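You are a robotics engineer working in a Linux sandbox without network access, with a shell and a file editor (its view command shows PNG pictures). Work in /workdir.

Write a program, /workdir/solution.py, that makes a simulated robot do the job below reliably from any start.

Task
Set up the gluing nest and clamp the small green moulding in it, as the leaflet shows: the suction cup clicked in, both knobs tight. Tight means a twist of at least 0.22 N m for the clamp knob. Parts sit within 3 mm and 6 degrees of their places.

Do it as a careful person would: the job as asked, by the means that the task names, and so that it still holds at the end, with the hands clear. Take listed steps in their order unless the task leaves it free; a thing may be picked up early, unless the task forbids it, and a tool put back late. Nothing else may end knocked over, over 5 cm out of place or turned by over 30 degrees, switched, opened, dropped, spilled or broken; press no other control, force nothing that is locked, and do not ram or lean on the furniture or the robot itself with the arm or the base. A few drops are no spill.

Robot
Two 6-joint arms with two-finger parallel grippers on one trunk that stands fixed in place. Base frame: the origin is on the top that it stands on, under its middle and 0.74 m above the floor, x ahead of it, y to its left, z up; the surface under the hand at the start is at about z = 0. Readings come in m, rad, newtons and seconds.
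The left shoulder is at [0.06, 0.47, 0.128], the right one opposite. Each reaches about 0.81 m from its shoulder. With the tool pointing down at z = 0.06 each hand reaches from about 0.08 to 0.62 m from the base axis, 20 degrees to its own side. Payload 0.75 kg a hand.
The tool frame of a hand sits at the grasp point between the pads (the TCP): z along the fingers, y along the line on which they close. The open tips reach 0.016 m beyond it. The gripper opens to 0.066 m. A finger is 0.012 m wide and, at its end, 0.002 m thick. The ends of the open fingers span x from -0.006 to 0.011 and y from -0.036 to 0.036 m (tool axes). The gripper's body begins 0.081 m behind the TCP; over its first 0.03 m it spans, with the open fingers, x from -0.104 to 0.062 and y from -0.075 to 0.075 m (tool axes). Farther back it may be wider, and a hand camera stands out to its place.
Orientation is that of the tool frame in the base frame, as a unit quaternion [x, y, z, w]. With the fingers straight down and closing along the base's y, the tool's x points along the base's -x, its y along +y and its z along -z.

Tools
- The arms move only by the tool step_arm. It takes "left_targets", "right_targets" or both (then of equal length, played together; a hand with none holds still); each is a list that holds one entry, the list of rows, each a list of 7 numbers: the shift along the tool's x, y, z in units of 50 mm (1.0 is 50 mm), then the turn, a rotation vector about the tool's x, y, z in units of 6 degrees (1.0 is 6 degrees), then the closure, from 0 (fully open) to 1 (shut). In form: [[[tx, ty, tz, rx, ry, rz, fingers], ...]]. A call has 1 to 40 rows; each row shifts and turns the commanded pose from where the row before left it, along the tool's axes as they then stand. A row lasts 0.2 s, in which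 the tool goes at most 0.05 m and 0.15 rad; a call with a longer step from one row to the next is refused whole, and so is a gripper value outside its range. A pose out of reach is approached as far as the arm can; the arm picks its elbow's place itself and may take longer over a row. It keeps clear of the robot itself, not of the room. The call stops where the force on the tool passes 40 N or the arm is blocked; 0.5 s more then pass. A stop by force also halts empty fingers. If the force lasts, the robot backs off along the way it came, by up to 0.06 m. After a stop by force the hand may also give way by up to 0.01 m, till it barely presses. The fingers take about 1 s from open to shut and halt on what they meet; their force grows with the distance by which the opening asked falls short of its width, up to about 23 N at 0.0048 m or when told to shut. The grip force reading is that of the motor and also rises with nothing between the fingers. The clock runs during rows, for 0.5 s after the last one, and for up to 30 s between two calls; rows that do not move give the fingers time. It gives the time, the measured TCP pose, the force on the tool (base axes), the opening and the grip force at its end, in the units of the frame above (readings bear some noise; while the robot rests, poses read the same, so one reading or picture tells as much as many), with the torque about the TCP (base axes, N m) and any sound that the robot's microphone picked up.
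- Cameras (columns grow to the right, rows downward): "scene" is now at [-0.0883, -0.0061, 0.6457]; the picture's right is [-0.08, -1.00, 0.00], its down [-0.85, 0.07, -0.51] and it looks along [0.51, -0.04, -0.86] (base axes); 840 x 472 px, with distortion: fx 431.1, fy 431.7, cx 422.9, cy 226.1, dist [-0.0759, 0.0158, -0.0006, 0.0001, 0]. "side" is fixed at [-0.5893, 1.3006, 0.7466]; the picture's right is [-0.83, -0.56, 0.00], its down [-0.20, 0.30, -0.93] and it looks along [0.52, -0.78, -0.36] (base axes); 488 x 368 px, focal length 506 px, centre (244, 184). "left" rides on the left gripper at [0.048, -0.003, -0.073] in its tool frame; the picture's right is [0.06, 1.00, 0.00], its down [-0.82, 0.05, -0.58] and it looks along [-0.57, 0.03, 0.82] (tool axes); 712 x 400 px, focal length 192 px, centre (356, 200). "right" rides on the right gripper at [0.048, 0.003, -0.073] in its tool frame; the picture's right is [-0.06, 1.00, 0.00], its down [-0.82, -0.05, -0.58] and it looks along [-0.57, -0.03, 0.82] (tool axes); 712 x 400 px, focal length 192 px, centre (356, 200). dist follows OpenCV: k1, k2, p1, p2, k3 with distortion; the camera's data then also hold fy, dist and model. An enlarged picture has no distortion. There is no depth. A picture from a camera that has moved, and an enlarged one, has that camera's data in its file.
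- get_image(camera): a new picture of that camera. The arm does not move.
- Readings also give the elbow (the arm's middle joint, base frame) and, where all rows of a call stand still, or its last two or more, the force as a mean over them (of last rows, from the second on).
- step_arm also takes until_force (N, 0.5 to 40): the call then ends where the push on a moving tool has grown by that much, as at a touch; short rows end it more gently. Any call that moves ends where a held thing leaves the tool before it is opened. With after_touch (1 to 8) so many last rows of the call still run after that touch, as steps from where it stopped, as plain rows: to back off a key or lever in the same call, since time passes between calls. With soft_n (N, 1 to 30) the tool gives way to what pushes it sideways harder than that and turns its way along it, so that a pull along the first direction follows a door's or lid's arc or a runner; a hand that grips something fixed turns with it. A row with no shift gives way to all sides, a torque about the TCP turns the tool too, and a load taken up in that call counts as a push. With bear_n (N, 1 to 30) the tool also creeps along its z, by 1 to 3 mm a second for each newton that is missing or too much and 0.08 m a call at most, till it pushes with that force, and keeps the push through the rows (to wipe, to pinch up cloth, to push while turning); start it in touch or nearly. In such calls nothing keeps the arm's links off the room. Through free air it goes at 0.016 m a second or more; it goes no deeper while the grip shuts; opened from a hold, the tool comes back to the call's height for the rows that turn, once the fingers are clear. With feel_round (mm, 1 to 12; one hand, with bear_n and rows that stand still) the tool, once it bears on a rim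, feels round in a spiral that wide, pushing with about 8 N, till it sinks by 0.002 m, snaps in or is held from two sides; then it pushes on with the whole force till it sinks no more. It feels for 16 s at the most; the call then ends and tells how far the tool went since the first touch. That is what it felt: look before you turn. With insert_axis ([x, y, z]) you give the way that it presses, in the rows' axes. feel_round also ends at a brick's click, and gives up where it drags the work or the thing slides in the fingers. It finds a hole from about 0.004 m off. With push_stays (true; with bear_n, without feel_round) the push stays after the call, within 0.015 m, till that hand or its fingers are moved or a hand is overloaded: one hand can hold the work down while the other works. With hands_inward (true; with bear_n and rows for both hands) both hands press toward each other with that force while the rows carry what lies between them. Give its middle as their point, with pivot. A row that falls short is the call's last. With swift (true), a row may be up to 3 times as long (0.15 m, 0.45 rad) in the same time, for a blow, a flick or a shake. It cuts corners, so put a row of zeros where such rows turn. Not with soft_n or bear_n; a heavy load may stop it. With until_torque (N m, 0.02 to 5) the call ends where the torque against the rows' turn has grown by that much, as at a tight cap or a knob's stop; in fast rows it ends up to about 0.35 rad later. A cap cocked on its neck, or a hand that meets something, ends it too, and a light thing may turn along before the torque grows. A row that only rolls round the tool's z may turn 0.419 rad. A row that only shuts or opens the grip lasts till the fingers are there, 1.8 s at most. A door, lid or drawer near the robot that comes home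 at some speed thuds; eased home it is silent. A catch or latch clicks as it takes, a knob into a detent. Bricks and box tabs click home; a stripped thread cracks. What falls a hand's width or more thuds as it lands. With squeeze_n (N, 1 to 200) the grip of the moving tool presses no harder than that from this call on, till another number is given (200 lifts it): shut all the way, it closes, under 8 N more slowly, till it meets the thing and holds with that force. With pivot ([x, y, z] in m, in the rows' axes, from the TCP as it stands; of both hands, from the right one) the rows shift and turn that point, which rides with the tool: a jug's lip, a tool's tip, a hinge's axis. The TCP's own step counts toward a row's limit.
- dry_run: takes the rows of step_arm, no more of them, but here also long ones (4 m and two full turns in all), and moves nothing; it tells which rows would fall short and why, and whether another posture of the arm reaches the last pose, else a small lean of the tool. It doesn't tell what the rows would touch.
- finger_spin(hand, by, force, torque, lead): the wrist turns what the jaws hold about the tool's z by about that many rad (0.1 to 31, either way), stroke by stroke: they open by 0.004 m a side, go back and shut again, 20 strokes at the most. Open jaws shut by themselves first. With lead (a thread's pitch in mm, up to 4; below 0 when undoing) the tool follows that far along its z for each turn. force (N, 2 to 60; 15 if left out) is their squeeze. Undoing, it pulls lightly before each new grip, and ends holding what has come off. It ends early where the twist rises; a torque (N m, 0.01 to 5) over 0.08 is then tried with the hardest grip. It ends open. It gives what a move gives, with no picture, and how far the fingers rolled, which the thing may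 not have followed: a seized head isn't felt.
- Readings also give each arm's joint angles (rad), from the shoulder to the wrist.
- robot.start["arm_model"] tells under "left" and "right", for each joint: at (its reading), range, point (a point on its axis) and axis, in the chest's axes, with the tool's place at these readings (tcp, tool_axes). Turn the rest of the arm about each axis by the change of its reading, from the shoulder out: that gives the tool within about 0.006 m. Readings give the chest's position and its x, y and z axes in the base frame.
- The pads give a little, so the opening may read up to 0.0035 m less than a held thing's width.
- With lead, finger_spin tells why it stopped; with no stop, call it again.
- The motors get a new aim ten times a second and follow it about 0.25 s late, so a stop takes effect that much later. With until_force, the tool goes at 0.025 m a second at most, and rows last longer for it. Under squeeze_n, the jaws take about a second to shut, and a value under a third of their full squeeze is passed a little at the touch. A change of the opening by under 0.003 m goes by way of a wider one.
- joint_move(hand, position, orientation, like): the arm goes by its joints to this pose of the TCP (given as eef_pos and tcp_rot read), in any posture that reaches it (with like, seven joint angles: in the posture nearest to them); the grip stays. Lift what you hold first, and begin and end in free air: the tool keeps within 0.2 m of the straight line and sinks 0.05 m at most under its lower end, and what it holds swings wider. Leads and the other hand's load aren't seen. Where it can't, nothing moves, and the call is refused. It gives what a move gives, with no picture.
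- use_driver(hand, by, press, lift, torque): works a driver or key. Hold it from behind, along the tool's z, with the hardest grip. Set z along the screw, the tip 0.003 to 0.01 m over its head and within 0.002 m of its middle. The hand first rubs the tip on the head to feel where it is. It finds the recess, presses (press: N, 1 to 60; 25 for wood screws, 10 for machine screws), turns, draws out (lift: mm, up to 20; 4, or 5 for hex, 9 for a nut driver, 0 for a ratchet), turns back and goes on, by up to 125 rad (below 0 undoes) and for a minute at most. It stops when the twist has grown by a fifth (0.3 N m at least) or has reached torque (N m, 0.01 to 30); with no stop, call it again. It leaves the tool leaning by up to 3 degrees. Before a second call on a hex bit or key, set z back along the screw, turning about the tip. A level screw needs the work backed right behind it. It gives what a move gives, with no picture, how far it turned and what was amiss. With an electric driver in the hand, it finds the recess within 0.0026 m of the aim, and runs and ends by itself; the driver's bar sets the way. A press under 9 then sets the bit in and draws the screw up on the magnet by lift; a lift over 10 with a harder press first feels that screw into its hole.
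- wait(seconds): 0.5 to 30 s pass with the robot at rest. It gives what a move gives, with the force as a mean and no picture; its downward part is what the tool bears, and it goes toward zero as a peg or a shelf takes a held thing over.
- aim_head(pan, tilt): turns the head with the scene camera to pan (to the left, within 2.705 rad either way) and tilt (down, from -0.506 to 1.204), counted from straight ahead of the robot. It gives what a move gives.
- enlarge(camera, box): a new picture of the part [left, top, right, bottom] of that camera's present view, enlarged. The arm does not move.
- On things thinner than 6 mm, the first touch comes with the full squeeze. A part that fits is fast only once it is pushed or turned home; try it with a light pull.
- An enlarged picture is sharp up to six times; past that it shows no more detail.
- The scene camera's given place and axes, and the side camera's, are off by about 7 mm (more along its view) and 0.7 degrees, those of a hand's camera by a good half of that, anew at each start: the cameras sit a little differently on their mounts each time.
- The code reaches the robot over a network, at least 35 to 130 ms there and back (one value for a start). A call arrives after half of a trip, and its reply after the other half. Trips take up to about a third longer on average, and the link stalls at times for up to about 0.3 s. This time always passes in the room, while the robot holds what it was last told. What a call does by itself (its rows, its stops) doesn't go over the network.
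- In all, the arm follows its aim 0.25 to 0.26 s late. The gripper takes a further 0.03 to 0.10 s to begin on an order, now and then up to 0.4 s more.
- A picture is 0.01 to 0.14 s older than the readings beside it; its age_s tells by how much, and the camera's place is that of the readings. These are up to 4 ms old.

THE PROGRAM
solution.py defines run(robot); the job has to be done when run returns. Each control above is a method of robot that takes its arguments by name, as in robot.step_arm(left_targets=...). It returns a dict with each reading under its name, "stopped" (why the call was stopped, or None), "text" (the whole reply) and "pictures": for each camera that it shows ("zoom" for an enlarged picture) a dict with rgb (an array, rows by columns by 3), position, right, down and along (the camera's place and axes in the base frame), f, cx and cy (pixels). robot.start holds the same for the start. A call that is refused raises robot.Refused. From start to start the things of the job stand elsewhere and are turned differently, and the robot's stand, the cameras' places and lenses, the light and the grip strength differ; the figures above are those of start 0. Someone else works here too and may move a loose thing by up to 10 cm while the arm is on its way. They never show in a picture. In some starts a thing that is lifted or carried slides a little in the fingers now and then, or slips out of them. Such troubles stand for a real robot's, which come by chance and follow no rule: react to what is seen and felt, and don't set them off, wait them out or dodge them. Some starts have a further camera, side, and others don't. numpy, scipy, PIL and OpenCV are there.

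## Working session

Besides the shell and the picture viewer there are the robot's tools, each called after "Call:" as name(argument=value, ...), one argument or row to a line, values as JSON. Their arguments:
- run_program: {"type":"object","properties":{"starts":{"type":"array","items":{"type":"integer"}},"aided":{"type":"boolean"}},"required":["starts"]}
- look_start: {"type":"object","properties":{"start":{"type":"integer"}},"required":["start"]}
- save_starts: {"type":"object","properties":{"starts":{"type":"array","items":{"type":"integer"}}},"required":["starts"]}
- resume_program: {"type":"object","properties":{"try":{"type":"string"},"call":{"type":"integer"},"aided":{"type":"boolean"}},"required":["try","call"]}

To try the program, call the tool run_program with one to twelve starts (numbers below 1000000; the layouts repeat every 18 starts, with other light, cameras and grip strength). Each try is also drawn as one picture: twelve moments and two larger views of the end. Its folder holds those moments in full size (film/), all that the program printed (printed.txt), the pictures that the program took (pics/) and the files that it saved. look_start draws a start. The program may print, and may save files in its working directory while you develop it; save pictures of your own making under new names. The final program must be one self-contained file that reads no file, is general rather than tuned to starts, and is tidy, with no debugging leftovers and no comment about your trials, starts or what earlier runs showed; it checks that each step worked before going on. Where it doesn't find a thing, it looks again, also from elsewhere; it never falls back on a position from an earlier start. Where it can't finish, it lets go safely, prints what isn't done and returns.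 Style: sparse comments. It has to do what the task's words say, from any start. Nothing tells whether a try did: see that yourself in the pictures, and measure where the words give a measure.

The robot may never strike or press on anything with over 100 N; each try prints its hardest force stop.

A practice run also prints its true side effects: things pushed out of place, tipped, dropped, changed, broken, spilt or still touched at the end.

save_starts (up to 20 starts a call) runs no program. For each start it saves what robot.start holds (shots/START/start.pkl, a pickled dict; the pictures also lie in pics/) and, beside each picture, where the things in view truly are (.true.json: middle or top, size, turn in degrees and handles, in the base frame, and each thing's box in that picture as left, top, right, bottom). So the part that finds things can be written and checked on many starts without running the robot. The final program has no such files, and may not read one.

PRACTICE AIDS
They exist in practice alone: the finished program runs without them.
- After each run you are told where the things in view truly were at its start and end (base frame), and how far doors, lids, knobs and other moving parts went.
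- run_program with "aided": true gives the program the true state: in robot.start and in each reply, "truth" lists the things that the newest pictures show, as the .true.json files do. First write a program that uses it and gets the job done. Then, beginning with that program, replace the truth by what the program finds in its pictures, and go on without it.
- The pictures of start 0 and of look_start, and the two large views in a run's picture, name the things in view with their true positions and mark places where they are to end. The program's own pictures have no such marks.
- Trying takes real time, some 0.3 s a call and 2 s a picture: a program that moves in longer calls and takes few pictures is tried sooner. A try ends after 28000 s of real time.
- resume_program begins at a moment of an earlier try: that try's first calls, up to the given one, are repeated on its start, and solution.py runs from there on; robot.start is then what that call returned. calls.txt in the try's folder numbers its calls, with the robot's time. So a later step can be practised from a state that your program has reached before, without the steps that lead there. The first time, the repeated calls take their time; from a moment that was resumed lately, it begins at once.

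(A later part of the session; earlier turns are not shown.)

```bash
cd /workdir && cat src/e_arm.py src/f_parts.py
```

```text
# The arms. "Read" joints are the motors'; true poses come from them through the fitted errors.

UPPER_ARM, FOREARM, HAND, CRANK = 0.30585, 0.30, 0.1997, 0.1959
JOINT_LOW = np.array([-2.6, -1.7, 0.5, -1.9, 0.3, -2.95])
JOINT_HIGH = np.array([2.6, 1.15, 2.95, 1.9, 2.12, 2.95])
ERROR_SIZES = np.r_[np.array([12, 12, 5]) * MM, np.array([0.5, 0.5, 1.2]) * DEG,
                    np.array([0.6, 0.4, 0.3, 2.7, 1.5, 3.5]) * DEG, np.array([3, 3, 4]) * MM, np.full(3, 0.25 * DEG)]
ROW_UNITS = np.repeat([0.05, 6 * DEG], 3)
REVERSAL_COSTS = np.array([0.15, 1.5, 0.6, 0.15, 0.2, 0.05])


class Trouble(Exception):
    """A step went wrong; it may be tried again."""


class Arm(Camera):
    def __init__(self, robot, name):
        super().__init__(robot, name)
        self.side = 1 if name == 'left' else -1
        self.shoulder = np.array([0.06, 0.47 * self.side, 0.128])
        self.signs = np.array([-self.side, 1, 1, -self.side, 1, -self.side])
        self.errors, self.cov = np.zeros(18), np.diag(ERROR_SIZES ** 2)
        self.sightings, self.tip_fit, self.sounds = [], None, ''
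        self.bias, self.slack = np.zeros(6), np.zeros(6)
        self.take(robot.start)
        self.command, self.closure, self.adrift = self.q.copy(), 0.0, False
        self.lens = inv(self.forward(self.q)) @ given_pose(robot.start['pictures'][name])

    def links(self, q):
        turn = rot_z(q[0])
        elbow = self.shoulder + turn @ rot_y(q[1] + CRANK)[:, 2] * UPPER_ARM
        fore = turn @ rot_y(q[1] + q[2])
        return elbow, elbow + fore[:, 2] * FOREARM, fore @ rot_z(q[3]) @ rot_y(q[4]) @ rot_z(q[5])

    def forward(self, q):
        _, wrist, R = self.links(q)
        return frame(R, wrist + R[:, 2] * HAND)

    def inverse(self, T):
        """Joint angles for a pose or a stack of poses."""
        x, y, z = np.moveaxis(T[..., :3, 3] - T[..., :3, 2] * HAND - self.shoulder, -1, 0)
        bend = np.arccos(np.clip((x * x + y * y + z * z - UPPER_ARM ** 2 - FOREARM ** 2) / (2 * UPPER_ARM * FOREARM), -1, 1))
        waist = np.arctan2(y, x)
        lean = np.arctan2(np.hypot(x, y), z) - np.arctan2(FOREARM * np.sin(bend), UPPER_ARM + FOREARM * np.cos(bend))
        fore = Rotation.from_euler('ZY', np.c_[np.ravel(waist), np.ravel(lean + bend)]).as_matrix()
        M = fore.swapaxes(1, 2).reshape(T.shape[:-2] + (3, 3)) @ T[..., :3, :3]
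        return np.stack([waist, lean - CRANK, bend + CRANK, np.arctan2(M[..., 1, 2], M[..., 0, 2]),
                         np.arccos(np.clip(M[..., 2, 2], -1, 1)), np.arctan2(M[..., 2, 1], -M[..., 2, 0])], -1)

    def true_pose(self, q, errors=None):
        e = self.errors if errors is None else errors
        return shifted(twist(e[:6]) @ shifted(self.forward(q + e[6:12]), -self.shoulder), self.shoulder)

    def joints_for(self, T):
        e = self.errors
        return self.inverse(frame(p=self.shoulder) @ inv(twist(e[:6])) @ frame(p=-self.shoulder) @ T) - e[6:12]

    def camera_pose(self, q, errors=None):
        e = self.errors if errors is None else errors
        return self.true_pose(q, e) @ self.lens @ twist(e[12:])

    @property
    def pose(self):
        return self.true_pose(self.q)

    @property
    def viewpoint(self):
        return self.camera_pose(self.q)

    def take(self, reply):
        q = np.array(reply[self.name + '_joint angles'])[[0, 1, 3, 4, 5, 6]] * self.signs
        p = self.forward(q)[:3, 3]
        J = np.array([self.forward(q + d)[:3, 3] - p for d in np.eye(6) * 1e-5]).T / 1e-5
        self.q = q + J.T @ np.linalg.solve(J @ J.T + 0.05 * np.eye(3), np.array(reply[self.name + '_eef_pos']) - p)
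        self.width = reply[self.name + '_width']
        self.push, self.twist = reply[self.name + '_contact_force'][2], reply[self.name + '_ft_torque'][2]
        self.sounds += str(reply.get('heard', ''))

    def blockers(self, pose=None):
        pose = self.pose if pose is None else pose
        return [(FINGERS[side], pose @ frame(p=[0, side * self.width / 2, 0])) for side in (1, -1)]

    # Calibration

    def camera_spread(self, T):
        """How unsure the pose T is as seen from the hand's camera."""
        seen = inv(self.camera_pose(self.q)) @ T
        J = np.array([untwist(inv(seen) @ inv(self.camera_pose(self.q, self.errors + d)) @ T) for d in np.eye(18) * 1e-5]).T / 1e-5
        return J @ self.cov @ J.T

    def learn_fingertips(self):
        view = self.look(apply(self.pose, [0, 0, 0.004]), 0.03)
        fit = locate(view, fingertip_edges(self.width), self.pose, spread(4, 0.4), rounds=2)
        if fit.share > 0.6:
            self.tip_fit = inv(view.pose) @ fit.pose, weights(fit.info, 0.3, 0.3)
        return fit.share > 0.6

    def learn_plate(self, plate, blockers):
        view = self.look()
        cov = self.camera_spread(plate) + spread(0.7, 0.15)
        fit = locate(view, PLATE, plate, cov, blockers + self.blockers(), rounds=1 if len(self.sightings) > 3 else 3)
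        if fit.share < 0.55 or fit.count < 100:
            return None
        self.sightings.append((self.q.copy(), inv(view.pose) @ fit.pose, weights(fit.info, 0.25, 0.06)))
        self.fit_errors(plate)
        view.pose = self.camera_pose(self.q)
        return view

    def fit_errors(self, plate):
        def misfits(e):
            rows = [W @ untwist(inv(seen) @ inv(self.camera_pose(q, e)) @ plate) for q, seen, W in self.sightings]
            if self.tip_fit:
                rows.append(self.tip_fit[1] @ untwist(inv(self.tip_fit[0]) @ inv(self.lens @ twist(e[12:]))))
            return np.array(rows)

        for k in range(3 if len(self.sightings) < 7 else 1):
            r = misfits(self.errors)
            J = np.array([(misfits(self.errors + d) - r).ravel() for d in np.eye(18) * 1e-6]).T / 1e-6
            trust = np.repeat(1 / (1 + (r ** 2).sum(1) / 25), 6) if k or len(self.sightings) >= 7 else np.ones(r.size)
            self.cov = np.linalg.inv(J.T @ (J * trust[:, None]) + np.diag(ERROR_SIZES ** -2))
            self.errors = self.errors - self.cov @ (J.T @ (r.ravel() * trust) + self.errors / ERROR_SIZES ** 2)

    # Motion

    def play(self, rows, **options):
        """Runs rows and tells why they were stopped, if they were. After a stop the robot's aim is only roughly known."""
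        for k in range(0, len(rows), 40):
            targets = [[[*map(float, row), self.closure] for row in rows[k:k + 40]]]
            reply = self.robot.step_arm(**{self.name + '_targets': targets}, **options)
            self.take(reply)
            if reply['stopped']:
                self.command, self.slack, self.adrift = self.q.copy(), np.zeros(6), True
                return reply['stopped']

    def send(self, commands, rest=0):
        """Runs through commanded joint angles, a row each or more."""
        rows, last = [], self.forward(self.command)
        for goal in map(self.forward, commands):
            step, start = untwist(inv(last) @ goal), last
            n = int(max(norm(step[:3]) / 0.049, norm(step[3:]) / 0.148)) + 1
            for k in range(1, n + 1):
                T = between(start, goal, k / n)
                rows.append(untwist(inv(last) @ T) / ROW_UNITS)
                last = T
        self.command = np.array(commands[-1])
        stopped = self.play(rows + [np.zeros(6)] * rest)
        if stopped:
            raise Trouble('the %s arm was stopped (%s)' % (self.name, stopped))

    def roll(self, turn, rest=0, **options):
        n = int(abs(turn) / 0.41) + 1
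        self.command[5] += turn
        return self.play([np.eye(6)[5] * turn / n / ROW_UNITS] * n + [np.zeros(6)] * rest, **options)

    def lead(self, q, slack):
        """How far each joint's aim must lie beyond it against sag and friction, by the way it moves."""
        load = UPPER_ARM * np.sin(q[1] + CRANK) + 0.6 * FOREARM * np.sin(q[1] + q[2])
        sag = np.array([0, -73 * load, -3.5, 0, 0, 0])
        friction = np.array([2.5, 9 + 27 * max(load, 0), 6, 2, 3.5, 2.2])
        return self.bias + (sag + slack * friction) * 1e-3

    def run(self, path, rest=0, free=True):
        """Follows read joint angles."""
        at, slack, aim, commands, moved = self.q, self.slack, self.command, [], np.zeros(6, bool)
        for q in path:
            moves = np.abs(q - at) > 0.5e-3
            slack, before = np.where(moves, np.sign(q - at), slack), slack
            if not commands and (slack != before)[1:3].any():
                commands += [np.where(moves, at + self.lead(at, 0.9 * slack + 0.1 * before), aim)] * 2
            at, moved = np.where(moves, q, at), moved | moves
            aim = np.where(moves, at + self.lead(at, slack), aim)
            commands.append(aim)
        self.send(commands, rest)
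        note('run', self.name, at=at, q=self.q, slack=slack, old=self.slack, play=self.bias, cmd=self.command, free=free, n=len(commands))  #dev
        self.slack = slack
        if free:
            self.bias = np.clip(self.bias + 0.6 * moved * (at - self.q), -0.02, 0.02)

    def spared(self, T, point):
        """Joint angles that bring the point nearly to T without turning joints back for a trifle."""
        q = self.joints_for(T)
        step = q - self.q
        reversing = np.flatnonzero((step * self.slack < 0) & (np.abs(step) < 0.012))
        at = T @ frame(p=point)
        J = np.array([untwist(shifted(self.true_pose(q + d) @ frame(p=point), -at[:3, 3]) @ frame(at[:3, :3].T))
                      for d in np.eye(6) * 1e-5]).T / 1e-5 / np.array([0.7 * MM] * 2 + [2 * MM] + [0.7 * DEG] * 3)[:, None]
        best = np.inf, q
        for held in itertools.chain(*(itertools.combinations(reversing, n) for n in range(len(reversing) + 1))):
            change, free = -step, ~np.isin(range(6), held)
            change[free] = np.linalg.lstsq(J[:, free], -J[:, ~free] @ change[~free], rcond=None)[0]
            cost = norm(J @ change) ** 2 + REVERSAL_COSTS @ ((step + change) * self.slack < -0.5e-3)
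            if cost < best[0]:
                best = cost, q + change
        return best[1]

    def glide(self, T, step=12 * MM, point=PINCH, rest=1, free=True):
        """Moves along a straight line."""
        start = self.pose
        d = untwist(inv(start) @ T)
        n = int(max(norm(d[:3]) / step, norm(d[3:]) / (8 * step))) + 1
        path = np.array([self.joints_for(between(start, T, k / n)) for k in range(1, n + 1)])
        if ((path < JOINT_LOW - 0.07) | (path > JOINT_HIGH + 0.07)).any():
            raise Trouble('out of the %s arm\'s reach' % self.name)
        end = self.spared(T, point)
        path += np.outer(np.arange(1, n + 1) / n, end - path[-1])
        path[:, np.abs(end - self.q) < 0.5e-3] = self.q[np.abs(end - self.q) < 0.5e-3]
        self.run(path, rest, free)

    def miss(self, T, point=PINCH):
        """Sideways and upward error of a point that rides with the tool."""
        d = apply(self.pose, point) - apply(T, point)
        return norm(d[:2]), d[2]

    def sink(self, T, point=PINCH, side=0.8 * MM):
        """Comes down to just over T in ever shorter steps, which keep the joints' friction on one side."""
        for _ in range(8):
            off, height = self.miss(T, point)
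            say('      sink', off * 1e3, height * 1e3)  #dev
            if off < side and -2 * MM < height < 2 * MM:
                break
            side += 0.08 * MM
            if height > 2 * MM:
                self.glide(raised(T, height * 0.3 if height > 5 * MM else 0), 5 * MM, point)
            else:
                self.glide(raised(T, height - 0.7 * MM if height > -1 * MM else 0.002), 5 * MM, point)

    def jaws(self, opening, rest=1):
        self.closure = float(np.clip(1 - opening / FULL_OPENING, 0, 1))
        self.play([np.zeros(6)] * rest)

    def jump(self, T):
        """Goes to a pose by the robot's own joint move."""
        q = self.joints_for(T)
        read = self.forward(q)
        like = np.insert(q * self.signs, 2, 0).tolist()
        self.take(self.robot.joint_move(hand=self.name, position=read[:3, 3].tolist(), like=like,
                                        orientation=Rotation.from_matrix(read[:3, :3]).as_quat().tolist()))
        self.command, self.slack, self.adrift = q, np.zeros(6), False


def weights(info, mm, deg):
    """The root of an information matrix, with a floor under the errors."""
    return np.linalg.cholesky(np.linalg.inv(np.linalg.inv(info + np.eye(6)) + spread(mm, deg))).T


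class Kind:
    """A sort of part: its shape, the turns that map it on itself, how it can rest and where it can be gripped."""

    def __init__(self, name, shape, grips, entry, is_round=True, flips=(), lying=()):
        self.name, self.shape, self.is_round, self.entry = name, shape, is_round, entry * MM
        self.height = shape.points[:, 2].max()
        self.centre = np.array([0, 0, self.height / 2])
        self.inner = shape.middle + 0.7 * (shape.points - shape.middle)
        self.twins = [np.eye(4)] + [frame(R, self.centre - R @ self.centre) for R in flips]
        self.rests = [frame(R, [0, 0, -(shape.points @ R[2]).min()]) for R in (np.eye(3), *lying)]
        self.grasps = []
        for point, turn, width, cost in grips:
            for roll, tilt in itertools.product([0] if is_round else [0, np.pi], np.arange(-170, 181, 10) * DEG):
                R = rot_z(turn * DEG + roll) @ DOWN @ rot_y(tilt)
                grasp = Grasp(frame(R, np.array(point) * MM - R @ PINCH), width * MM, cost)
                if min(gap(f, T, shape, np.eye(4)) for f, T in fingers_at(grasp.pose, grasp.width)) > -0.9 * MM:
                    self.grasps.append(grasp)

    def variants(self, T):
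        """All poses that put the part where T does."""
        turns = np.arange(0, 360, 15) * DEG if self.is_round else [0]
        if self.is_round and abs(T[2, 2]) < 0.95:
            level = np.arctan2(T[2, 1], T[2, 0])
            turns = [level + k * np.pi + d * DEG for k in (0, 1) for d in (0, -12, 12)]
        return np.array([T @ frame(rot_z(a)) @ twin for a in turns for twin in self.twins])

    def nearest(self, T, like):
        """The pose that puts the part where T does and is turned the most as `like` is."""
        poses = [T @ twin for twin in self.twins]
        if self.is_round:
            turns = [P[:3, :3].T @ like[:3, :3] for P in poses]
            poses = [P @ frame(rot_z(np.arctan2(R[1, 0] - R[0, 1], R[0, 0] + R[1, 1]))) for P, R in zip(poses, turns)]
        return max(poses, key=lambda P: np.trace(P[:3, :3].T @ like[:3, :3]))

    def apart(self, A, B):
        """Distance and angle between two poses of the part."""
        A = self.nearest(A, B)
        return norm(apply(A, self.centre) - apply(B, self.centre)), norm(untwist(inv(A) @ B)[3:])


class Grasp:
    def __init__(self, pose, width, cost):
        self.pose, self.width, self.cost = pose, width, cost


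class Part:
    def __init__(self, kind, pose):
        self.kind, self.pose, self.seat = kind, pose, None

    @property
    def centre(self):
        return apply(self.pose, self.kind.centre)

    @property
    def body(self):
        return self.kind.shape, self.pose


def fingers_at(T, opening):
    return [(FINGERS[side], T @ frame(p=[0, side * opening / 2, 0])) for side in (1, -1)]


def gap(a, A, b, B, reach=0.03):
    """The room between the shapes a and b at the poses A and B, up to `reach`."""
    if norm(apply(A, a.middle) - apply(B, b.middle)) > a.radius + b.radius + reach:
        return reach
    rel, least = inv(B) @ A, reach
    for points, solid in ((apply(rel, a.points), b), (apply(inv(rel), b.points), a)):
        points = points[((points > solid.low - reach) & (points < solid.high + reach)).all(1)]
        if len(points):
            least = min(least, solid.distance(points).min())
    return least


HALF_TURNS = rot_x(np.pi), rot_y(np.pi), rot_z(np.pi)
CUP = Kind('suction cup', cup_shape(), [((0, 0, 31), 0, 26, 0)], 0, lying=[rot_y(80.2 * DEG), rot_y(np.pi)])
BLOCK = Kind('rest block', block_shape(), [((0, 0, 20), 0, 16, 0), ((0, 0, 20), 90, 40, 0.2)], 12, False, HALF_TURNS,
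             [rot_x(np.pi / 2), rot_y(np.pi / 2)])
PIN = Kind('nest pin', pin_shape(), [((0, 0, 32), 0, 14.3, 0), ((0, 0, 40), 0, 14.3, 0.3)], 0, lying=[rot_y(99.4 * DEG)])
MOULDING = Kind('moulding', moulding_shape(), [((0, 0, 11), a, 18, 0) for a in range(0, 180, 15)], 42.5, False)
SPACER = Kind('spacer', spacer_shape(), [((0, 0, 23), 0, 20, 0)], 65.7, True, HALF_TURNS[1:2], [rot_y(np.pi / 2)])
STRAP = Kind('strap', strap_shape(), [((3, 0, 6), 0, 22, 0)], 65.7, False, HALF_TURNS[:1], [rot_x(np.pi / 2)])
WASHER = Kind('washer', washer_shape(), [((0, 0, 3), 0, 24, 0), ((0, 0, 4.2), 0, 24, 0.5)], 65.7, True, HALF_TURNS[1:2])
KNOB = Kind('knob', knob_shape(), [((-2.8, 0, 14), 0, 35, 0)], 65.7, lying=[rot_y(np.pi), rot_y(np.pi / 2)])


def seat(x, y, z, turn=0):
    return frame(rot_z(turn * DEG), np.array([x, y, z]) * MM)


# The leaflet's steps: a kind and its seats on the plate.
STEPS = [(CUP, [seat(0, 0, -12)]),
         (BLOCK, [seat(0, 48, 0), seat(0, -48, 0)]),
         (PIN, [seat(42, -45, -15), seat(-42, -45, -15), seat(-42, 45, -15)]),
         (MOULDING, [seat(0, 0, 32)]),
         (SPACER, [seat(0, 90, 0), seat(0, -90, 0)]),
         (STRAP, [seat(0, 90, 35, -90), seat(0, -90, 35, 90)]),
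         (WASHER, [seat(0, 90, 47), seat(0, -90, 47)]),
         (KNOB, [seat(0, 90, 52), seat(0, -90, 52)])]
```

```bash
cd /workdir && cat src/g_plan.py src/h_find.py
```

```text
FOREARM_SHAPE = Shape().lathe(0, 0, [(38, -30), (38, 330)], 25).finish()
TRUNK = [(POST, np.eye(4)), (ARM_BASE, seat(60, 470, 0)), (ARM_BASE, seat(60, -470, 0))]
TAKE_RISE, GIVE_RISE = 0.05, 0.016
HARDEST, STOPOVER = 14.0, 5.0


class Room:
    """What stands where, and ways through it."""

    def __init__(self, plate, rack, holder, leaflet, table):
        self.plate, self.holder, self.table, self.parts = plate, holder, table, []
        far_edge = apply(inv(plate), table)[:, 0].max()
        self.stands = [(PLATE, plate), (RACK, rack), (HOLDER, holder)]
        self.furniture = [(LEAFLET, leaflet), (WALL, plate @ frame(p=[far_edge, 0, -PLATE_TOP]))]

    def bodies(self, without=None):
        return self.stands + self.furniture + TRUNK + self.blockers(without)

    def lacks(self, kind):
        return len(dict(STEPS)[kind]) - sum(part.kind is kind for part in self.parts)

    def add(self, kind, T):
        """Notes a part that was seen, unless it is one too many or the place is taken."""
        inner = apply(T, kind.inner)
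        taken = any((shape.distance(apply(inv(P), inner)) < 0).mean() > 0.25 for shape, P in self.bodies())
        if self.lacks(kind) and not taken:
            self.parts.append(Part(kind, T))

    def decks(self):
        """The things that a part may rest on, with the heights of their tops."""
        flat = self.stands + [part.body for part in self.parts if part.kind is MOULDING]
        return [(shape, T, apply(T, shape.skin[0])[:, 2].max()) for shape, T in flat]

    def spots(self, view, uv, height):
        """Where the middle of a part may be that is seen at a pixel and lies so high over its support."""
        def depth(shape, T, z, p):
            return -shape.distance(apply(inv(T), [[p[0], p[1], z - MM]]))[0]

        low = view.ground(uv, height)[0]
        spots = [low] * all(depth(shape, T, z, low) < 0 or shape is not PLATE for shape, T, z in self.decks())
        for shape, T, z in self.decks():
            p = view.ground(uv, z + height)[0]
            spots += [p] * int(depth(shape, T, z, p) > -4 * MM)
        return spots or [low]

    def blockers(self, without=None):
        return [part.body for part in self.parts if part is not without]

    def clearance(self, bodies, without=None, reach=0.03):
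        others = self.bodies(without)
        centres = np.array([apply(T, shape.middle) for shape, T in others])
        radii = np.array([shape.radius for shape, _ in others])
        least = reach
        for shape, T in bodies:
            for k in np.flatnonzero(norm(centres - apply(T, shape.middle), axis=1) < radii + shape.radius + least):
                least = min(least, gap(shape, T, *others[k], max(least, 0)))
        return least

    def arm_clearance(self, arm, q, reach=0.03):
        elbow, wrist, _ = arm.links(q)
        axis = (wrist - elbow) / FOREARM
        fore = frame(rotv(np.cross(UP, axis) * angle(UP, axis) / norm(axis[:2])), elbow)
        palm = arm.true_pose(q)
        return min(self.clearance([(PALM, palm), (FOREARM_SHAPE, fore)], reach=reach), lowest(PALM, palm))

    def room_cost(self, arm, T, rise, width, part):
        """The cost of the hand's tightness on its way down to T, and how far the jaws may open there."""
        if min(lowest(*finger) for finger in fingers_at(T, width)) < 0.3 * MM:
            return np.inf, None
        palm = min(self.arm_clearance(arm, arm.joints_for(raised(T, h)), 0.02) for h in (0, rise))
        best = np.inf, None
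        for spare, cost in ((0.016, 0), (0.009, 0.4), (0.005, 1.5)) * int(palm > 0.006):
            opening = min(width + spare, FULL_OPENING)
            fingers = fingers_at(T, opening) + fingers_at(T, width) + fingers_at(raised(T, 0.015), opening)
            free = self.clearance(fingers, part, 0.008)
            if free > 0.3 * MM:
                best = min(best, (cost + 2 * (1 - free / 0.008) ** 2 + 2 * (1 - palm / 0.02) ** 2, opening))
            if best[0] < 0.4:
                break
        return best

    def best_pose(self, arm, part, grasp, poses, rise, limit=HARDEST):
        """Of some poses of the part, the one at which a grasp works best: its cost, the pose and the jaws' opening."""
        best, costs = (limit, None, None), pose_costs(arm, poses @ grasp.pose, rise)
        for k in np.argsort(costs):
            if costs[k] >= best[0] - 0.05:
                break
            extra, opening = self.room_cost(arm, poses[k] @ grasp.pose, rise, grasp.width, part)
            if costs[k] + extra < best[0]:
                best = costs[k] + extra, poses[k], opening
        return best

    def plan(self, arms, part, start, goal, rise, limit=HARDEST, plumb=False):
        """The best way to take the part at `start` and set it down at `goal` in one grasp."""
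        kind, best = part.kind, None
        starts, goals = kind.variants(start), kind.variants(goal)
        grasps = [grasp for grasp in kind.grasps if not plumb or grasp.pose[2, 2] < -0.999]
        held = np.array([grasp.pose for grasp in grasps])[:, None]
        options = []
        for arm in arms:
            takes, gives = pose_costs(arm, starts @ held, TAKE_RISE).min(1), pose_costs(arm, goals @ held, rise).min(1)
            options += [(grasp.cost + take + give, give, arm, grasp) for grasp, take, give in zip(grasps, takes, gives)]
        for bound, give, arm, grasp in sorted(options, key=lambda option: option[0]):
            if bound >= limit - 0.05:
                break
            take, taken, opening = self.best_pose(arm, part, grasp, starts, TAKE_RISE, limit - give - grasp.cost)
            if taken is not None:
                give, given, _ = self.best_pose(arm, part, grasp, goals, rise, limit - take - grasp.cost)
                if given is not None:
                    limit = grasp.cost + take + give
                    best = Plan(limit, arm, part, grasp, taken, opening, goal)
        return best

    def free_spots(self, arms, part):
        """Clear places on the table: one handy for each arm, and two that both reach."""
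        spots = np.array(list(itertools.product(np.arange(0.06, 0.5, 0.02), np.arange(-0.4, 0.41, 0.02), [0.01])))
        room = np.min([shape.distance(apply(inv(T), spots)) for shape, T in self.bodies(part)], 0) - part.kind.shape.radius
        reach = np.array([norm(spots[:, :2] - arm.shoulder[:2], axis=1) for arm in arms])
        tight = np.where(room > 0.012, np.maximum(0.07 - room, 0), np.inf) + 0.3 * np.maximum(0.2 - norm(spots, axis=1), 0)
        shared = tight + np.maximum(reach.max(0) - 0.5, 0)
        chosen = [(tight + 0.3 * np.abs(r - 0.33)).argmin() for r in reach] + [shared.argmin()]
        chosen.append((shared + (norm(spots - spots[chosen[-1]], axis=1) < 0.1)).argmin())
        return spots[chosen] * [1, 1, 0]

    def stopovers(self, arms, part):
        """Poses in which the part can be left on the table."""
        kind = part.kind
        for spot, rest in itertools.product(self.free_spots(arms, part), kind.rests):
            for a in [0] if kind.is_round and abs(rest[2, 2]) > 0.95 else np.arange(0, 360, 30) * DEG:
                yield frame(rot_z(a), spot) @ shifted(rest, -apply(rest, kind.centre) * [1, 1, 0])

    def next_move(self, arms, parts, goal, rise):
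        """The move that best brings one of the parts to its seat: straight there, or to the table for a new grasp."""
        kind = parts[0].kind
        plans = [self.plan(arms, part, part.pose, goal, rise, plumb=kind is KNOB) for part in parts]
        best = min(filter(None, plans), key=lambda plan: plan.cost, default=None)
        limit = best.cost - STOPOVER if best else 2 * HARDEST
        for part in parts if limit > 0 else []:
            for T in self.stopovers(arms, part):
                shaky = 4 * (kind in (PIN, CUP) and T[2, 2] > 0.95)
                first = self.plan(arms, part, part.pose, T, GIVE_RISE, min(limit - shaky, HARDEST))
                second = first and self.plan(arms, part, T, goal, rise, min(limit - shaky - first.cost, HARDEST), kind is KNOB)
                if second:
                    best, limit = first, first.cost + second.cost + shaky
        for part in parts if best is None else []:
            plans = [self.plan(arms, part, part.pose, T, GIVE_RISE) for T in self.stopovers(arms, part)]
            best = best or min(filter(None, plans), key=lambda plan: plan.cost - 20 * plan.goal[2, 2], default=None)
        return best

    def route(self, arm, goal, load=None):
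        """Joint angles along a free way to the pose `goal`."""
        ends = [arm.q, arm.joints_for(goal)]
        if (ends[1] < JOINT_LOW - 0.05).any() or (ends[1] > JOINT_HIGH + 0.05).any():
            raise Trouble('out of the %s arm\'s reach' % arm.name)
        part, held = load or (None, None)

        def room_at(q):
            T = arm.true_pose(q)
            bodies = fingers_at(T, max(arm.width, (1 - arm.closure) * FULL_OPENING))
            bodies += [(part.kind.shape, T @ held)] if part else []
            return min(self.clearance(bodies, part, 0.02), self.arm_clearance(arm, q, 0.02), *(lowest(*b) for b in bodies))

        def detour(q, rise, draw, swing=0.0):
            T = raised(arm.true_pose(q), rise)
            out = T[:3, 3] - T[:3, 2] * HAND - arm.shoulder
            span = norm(out[:2])
            radius = min(max(span - draw, min(span, 0.22)), np.sqrt(max(0.585 ** 2 - out[2] ** 2, 0.01)))
            q = arm.joints_for(shifted(T, np.r_[out[:2], 0] * (radius / span - 1)))
            q[0] += swing
            if draw > 0.2:
                q[3:5] = 0, np.pi - q[1] - q[2]
            return np.clip(q, JOINT_LOW, JOINT_HIGH)

        def length(a, b):
            return max(norm(arm.forward(a)[:3, 3] - arm.forward(b)[:3, 3]) / 0.035, np.abs(b - a).max() / 0.13)

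        def is_free(a, b):
            along = np.linspace(a, b, int(1.6 * length(a, b)) + 2)[1:]
            for q in along[np.argsort(np.arange(len(along)) % 4, kind='stable')[::-1]]:
                needed = min(0.019, *(room + 0.15 * norm(arm.true_pose(q)[:3, 3] - p) for room, p in tight))
                if room_at(q) < needed:
                    return False
            return True

        tight = [(room_at(q) - 1.5 * MM, arm.true_pose(q)[:3, 3]) for q in ends]
        stages = [*itertools.product((0.04, 0.11, 0), (0.06, 0.15, 0)), (0.1, 0.25), (0.2, 0.25), (0.02, 0.04, 0.2), (0.02, 0.04, -0.2)]
        nodes = ends + [detour(q, *stage) for q in ends for stage in stages if any(stage)]
        queue, came = [(0, 0, 0, None)], {}
        while queue and 1 not in came:
            _, cost, k, parent = heapq.heappop(queue)
            if k not in came and (parent is None or is_free(nodes[parent], nodes[k])):
                came[k] = parent
                for j in set(range(len(nodes))) - set(came):
                    total = cost + length(nodes[k], nodes[j]) + 1
                    heapq.heappush(queue, (total + length(nodes[j], nodes[1]), total, j, k))
        if 1 not in came:
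            raise Trouble('there is no free way for the %s arm' % arm.name)
        path, k = [], 1
        while k:
            a, b = nodes[came[k]], nodes[k]
            path, k = [*np.linspace(a, b, int(length(a, b)) + 2)[1:], b] + path, came[k]
        return path


class Plan:
    def __init__(self, cost, arm, part, grasp, start, opening, goal):
        self.cost, self.arm, self.part, self.grasp = cost, arm, part, grasp
        self.start, self.opening, self.goal = start, opening, goal


def pose_costs(arm, T, rise):
    """How awkward it is for the arm to come down to each of the poses from `rise` above, the room aside."""
    down, lean = -T[..., 2, 2], np.abs(T[..., 2, 1])
    cost = np.where((down > 0.42) & (lean < 0.25), (np.arccos(down.clip(-1, 1)) / (32 * DEG)) ** 2 + 8 * lean, np.inf)
    for height in (0, rise):
        q = arm.joints_for(frame(p=[0, 0, height]) @ T)
        spare = np.minimum(q - JOINT_LOW, JOINT_HIGH - q)
        cost = cost + np.where(spare > 0, 6 * np.maximum(0.3 - spare, 0) ** 2, np.inf).sum(-1) + 0.01 * q[..., 5] ** 2
    return cost


def lowest(shape, T):
    return (shape.points @ T[2, :3]).min() + T[2, 3]


# Finding things: colours give the spots, the edges of a closer picture give the pose.

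CELL = 2 * MM
CELLS = np.stack(np.meshgrid(np.arange(-0.04, 0.85, CELL), np.arange(-0.75, 0.75, CELL), 0.0, indexing='ij'), -1)[:, :, 0]
SURE, LIKELY = 0.72, 0.5


class Chart:
    """A view laid flat on the table, with its colours as they differ from the table's."""

    def __init__(self, view, table_cells):
        Q = apply(inv(view.pose), CELLS)
        self.view, self.uv = view, view.project(Q)
        self.seen = view.within(self.uv) & (Q[..., 2] > 0.02)
        t = np.log(view.sample(cv2.GaussianBlur(view.rgb.astype(np.float32), (0, 0), 0.6), self.uv) + 6)
        sample = t[table_cells & self.seen]
        d = sample - np.median(sample, 0)
        unlike = np.abs(d - d[:, 1:2]).max(1)
        t -= np.median(sample[unlike <= np.median(unlike)], 0)
        self.red, self.light, self.blue = t[..., 0] - t[..., 1], t[..., 1], t[..., 2] - t[..., 1]

    def free_of(self, bodies, margin=2 * MM):
        mask = np.ones(self.view.size[::-1], np.uint8)
        for shape, T in bodies:
            self.view.blot(mask, shape, T, margin)
        return self.view.sample(mask, self.uv) > 0

    def box(self, mask, depth, width):
        """The middle of the patch of that size that stands out best."""
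        size = np.array([width, depth]) / CELL
        inner, outer = (cv2.blur(np.float32(mask & self.seen), tuple(s.astype(int))) for s in (size, size + 24))
        part = size.prod() / (size + 24).prod()
        score = inner - (outer - inner * part) / (1 - part)
        return CELLS[np.unravel_index(score.argmax(), score.shape)].copy()

    def tinted(self, kind):
        red, light, blue = self.red, self.light, self.blue
        grey = (red > 0.08) & (red < 0.5) & (np.abs(blue) < 0.35)
        return {MOULDING: (light > 0.25) & (red < 0.06) & (blue < -0.04), KNOB: (red > 0.8) & (blue > -0.35),
                STRAP: (red > 0.62) & (blue < -0.35), CUP: (red < -0.22) & (blue > 0.3),
                SPACER: (red > 0.05) & (red < 0.7) & (blue < -0.45), BLOCK: grey & (light > 0.15),
                PIN: grey, WASHER: grey & (light < -0.55)}[kind]

    def matches(self, kind, T):
        """Whether a part at T would have its colour in the picture."""
        i, j = ((self.view.ground(self.view.pixel(apply(T, kind.inner)), 0) - CELLS[0, 0])[:, :2] / CELL).astype(int).T
        return self.tinted(kind)[i.clip(0, CELLS.shape[0] - 1), j.clip(0, CELLS.shape[1] - 1)].mean() > 0.2

    def odd(self):
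        """Cells that are lighter or darker than their surroundings."""
        level = np.uint8(np.clip(self.light * 60 + 150, 0, 255))
        return np.abs(level - np.int16(cv2.medianBlur(level, 31))) > 12


def cells_in(polygon):
    corners = np.int32((np.asarray(polygon)[:, :2] - CELLS[0, 0, :2]) / CELL)[:, ::-1]
    return cv2.fillConvexPoly(np.zeros(CELLS.shape[:2], np.uint8), corners.copy(), 1) > 0


def levelled(T, z):
    return frame(rot_z(np.arctan2(T[1, 0], T[0, 0])), [T[0, 3], T[1, 3], z])


def find_room(head):
    """Finds the plate, which fixes the head's true place, then the rest of the furniture."""
    ahead = cells_in([(0.05, -0.35), (0.5, -0.35), (0.5, 0.35), (0.05, 0.35)])
    view = head.look()
    chart = Chart(view, ahead)

    def fitted(name, shape, spot, height, origin, radius, cov, least):
        guess = frame(p=np.r_[view.ground(view.pixel(spot), height)[0, :2], origin])
        fit = locate(head.look(guess[:3, 3], radius), shape, guess, cov, rounds=3)
        say('room', name, fit.share, fit.count, fit.pose[:3, 3] * 1e3, guess[:3, 3] * 1e3)  #dev
        if fit.share < least:
            raise Trouble('the %s was not found' % name)
        return fit.pose

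    spot = chart.box((chart.red > 0.08) & (np.abs(chart.light) < 0.35), 0.18, 0.28)
    seen = fitted('plate', PLATE, spot, 0.012, PLATE_TOP, 0.12, spread(10, [0.8, 0.8, 2]), 0.55)
    plate = levelled(seen, PLATE_TOP)
    view.pose = head.viewpoint = plate @ inv(seen) @ head.viewpoint
    chart = Chart(view, ahead)
    green = (np.abs(chart.red) < 0.08) & (np.abs(chart.blue) < 0.15) & (chart.light < 0.25) & chart.seen
    _, labels, stats, _ = cv2.connectedComponentsWithStats(cv2.morphologyEx(np.uint8(green), cv2.MORPH_OPEN, np.ones((9, 9))))
    points = apply(inv(plate), CELLS[labels == 1 + stats[1:, 4].argmax()])
    (x0, y0), (x1, y1) = np.percentile(points[:, :2], [0.1, 99.9], axis=0)
    table = apply(plate, [(x, y, -PLATE_TOP) for x, y in ((x0, y0), (x1, y0), (x1, y1), (x0, y1))])
    on_table, flat = cells_in(table), spread([10, 10, 1], [0.3, 0.3, 2])
    dark = (chart.red > 0.08) & (chart.light < -0.3) & on_table & chart.free_of(TRUNK, 0.025)
    rack = fitted('rack', RACK, chart.box(dark, 0.06, 0.22), 0.01, 0, 0.08, flat, 0.5)
    dark &= chart.free_of([(RACK, rack)], 6 * MM)
    holder = fitted('washer holder', HOLDER, chart.box(dark, 0.05, 0.106), 0.008, 0, 0.06, flat, 0.45)
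    paper = np.uint8((chart.red > 0.08) & (chart.light > 0.25) & on_table)
    _, labels, stats, _ = cv2.connectedComponentsWithStats(cv2.morphologyEx(paper, cv2.MORPH_CLOSE, np.ones((5, 5))))
    card = CELLS[labels == 1 + stats[1:, 4].argmax()]
    foot = np.percentile(card[:, 0], 3)
    middle = np.percentile(card[np.abs(card[:, 0] - foot - 0.02) < 0.02, 1], [3, 97]).mean()
    leaflet = fitted('leaflet', LEAFLET, np.array([foot, middle, 0]), 0, 0, 0.2, flat, 0.4)
    return Room(plate, rack, holder, leaflet, table)


def fit_part(view, kind, T, blockers, mm, leaning=False, turn=12):
    """Fits a part near T: on the same support, or else leaning on something."""
    if kind.is_round and abs(T[2, 2]) > 0.95 and kind is not KNOB:
        turn = 0.01
    tilt, rise = (18, 4) if leaning else (0.6, 0.6)
    cov = spread_at(T, frame(p=apply(T, kind.centre)), [mm, mm, rise], [tilt, tilt, turn])
    return locate(view, kind.shape, T, cov, blockers)


def guesses(room, kind, view, uv):
    """Groups of poses in which a part may rest that is seen at a pixel."""
    for rest in kind.rests:
        turns = [0] if kind.is_round and abs(rest[2, 2]) > 0.95 else np.arange(0, 360, 24) * DEG
        middle = apply(rest, kind.shape.middle)
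        for spot in room.spots(view, uv, middle[2]):
            yield [frame(rot_z(a), spot) @ shifted(rest, -middle) for a in turns]


def identify(room, view, kind, groups, blockers, mm, part=None):
    """The best fit from groups of guesses, the likeliest group first."""
    fits = []
    for group in groups:
        fits += [fit_part(view, kind, T, blockers, mm) for T in group]
        fits.sort(key=Fit.merit, reverse=True)
        fits += [fit_part(view, kind, fit.pose, blockers, mm * k) for fit in fits[:2] for k in (1, 0.4)]
        fits.sort(key=Fit.merit, reverse=True)
        if fits[0].merit() > SURE:
            return fits[0]
    leaning = max((fit_part(view, kind, fit.pose, blockers, 3, True) for fit in fits[:2] * 2), key=Fit.merit)
    propped = room.clearance([(kind.shape, leaning.pose)], part) < 3 * MM
    return leaning if propped and leaning.merit() > fits[0].merit() + 0.08 else fits[0]


def find_parts(room, eye):
    """Looks for the parts whose place is not known, and adds those that it finds to the room."""
    chart = Chart(eye.look(), cells_in(room.table))
    ground = cells_in(room.table) & chart.seen & chart.free_of(room.furniture + eye.blockers(), 4 * MM) & chart.free_of(TRUNK, 0.025)
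    bare = chart.free_of(room.stands, 3 * MM)
    for kind in (MOULDING, KNOB, STRAP, CUP, SPACER, BLOCK, PIN, WASHER):
        if kind is WASHER and room.lacks(kind):
            search_holder(room, eye)
        if not room.lacks(kind):
            continue
        mask = chart.tinted(kind) * np.where(bare, 1, 0.4 * chart.odd() if kind in (PIN, WASHER) else 0.6) * ground
        doubtful = []
        for _ in range(room.lacks(kind) + 5):
            free = chart.free_of(room.blockers() + [(kind.shape, fit.pose) for fit in doubtful], 3 * MM)
            density = cv2.GaussianBlur(np.float32(mask * free), (0, 0), 0.35 * kind.shape.radius / CELL)
            cell = np.unravel_index(density.argmax(), density.shape)
            if density[cell] < (0.25 if len(doubtful) >= room.lacks(kind) else 0.08) or not room.lacks(kind):
                break
            view = eye.look(chart.view.ground(chart.uv[cell], 0.02)[0], kind.shape.radius + 0.02)
            fit = identify(room, view, kind, guesses(room, kind, chart.view, chart.uv[cell]),
                           room.bodies() + eye.blockers(), 0.3 * kind.shape.radius / MM)
            say('seed', kind.name, CELLS[cell][:2] * 1e3, float(density[cell]), fit.share, fit.count, fit.pose[2, 2:] * [1, 1e3])  #dev
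            merit = fit.merit() * chart.matches(kind, fit.pose)
            if merit > SURE:
                room.add(kind, fit.pose)
            elif merit > LIKELY:
                doubtful.append(fit)
            mask[norm(CELLS - CELLS[cell], axis=2) < 0.7 * kind.shape.radius] = 0
        for fit in sorted(doubtful, key=Fit.merit, reverse=True):
            room.add(kind, fit.pose)


def search_holder(room, eye):
    """Washers hardly differ in colour from their holder, so all of it is searched."""
    def vacant(T):
        return all(norm((part.centre - T[:3, 3])[:2]) > 0.02 for part in room.parts)

    view = eye.look(apply(room.holder, [0, 0, 0.02]), 0.05)
    pegs = [seat(0, y, 24) for y in (-25, 25)]
    deck = [seat(x, y, 12) for y in (-44, -10, 10, 44) for x in (-8, 8)]
    leaning = [P @ frame(rot_z(a)) @ frame(rot_y(0.55), [0.017, 0, -0.006]) for P in pegs for a in np.arange(8) * np.pi / 4]
    for groups, mm in (([pegs[:1]], 1), ([pegs[1:]], 1), ([deck, leaning], 6), ([deck, leaning], 6)):
        groups = [[room.holder @ T for T in group if vacant(room.holder @ T)] for group in groups]
        if room.lacks(WASHER) and all(groups):
            fit = identify(room, view, WASHER, groups, room.blockers() + eye.blockers(), mm)
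            say('holder', mm, fit.share, fit.count, (inv(room.holder) @ fit.pose)[:3, 3] * 1e3, fit.pose[2, 2])  #dev
            if fit.merit() > LIKELY and vacant(fit.pose):
                room.add(WASHER, fit.pose)
```

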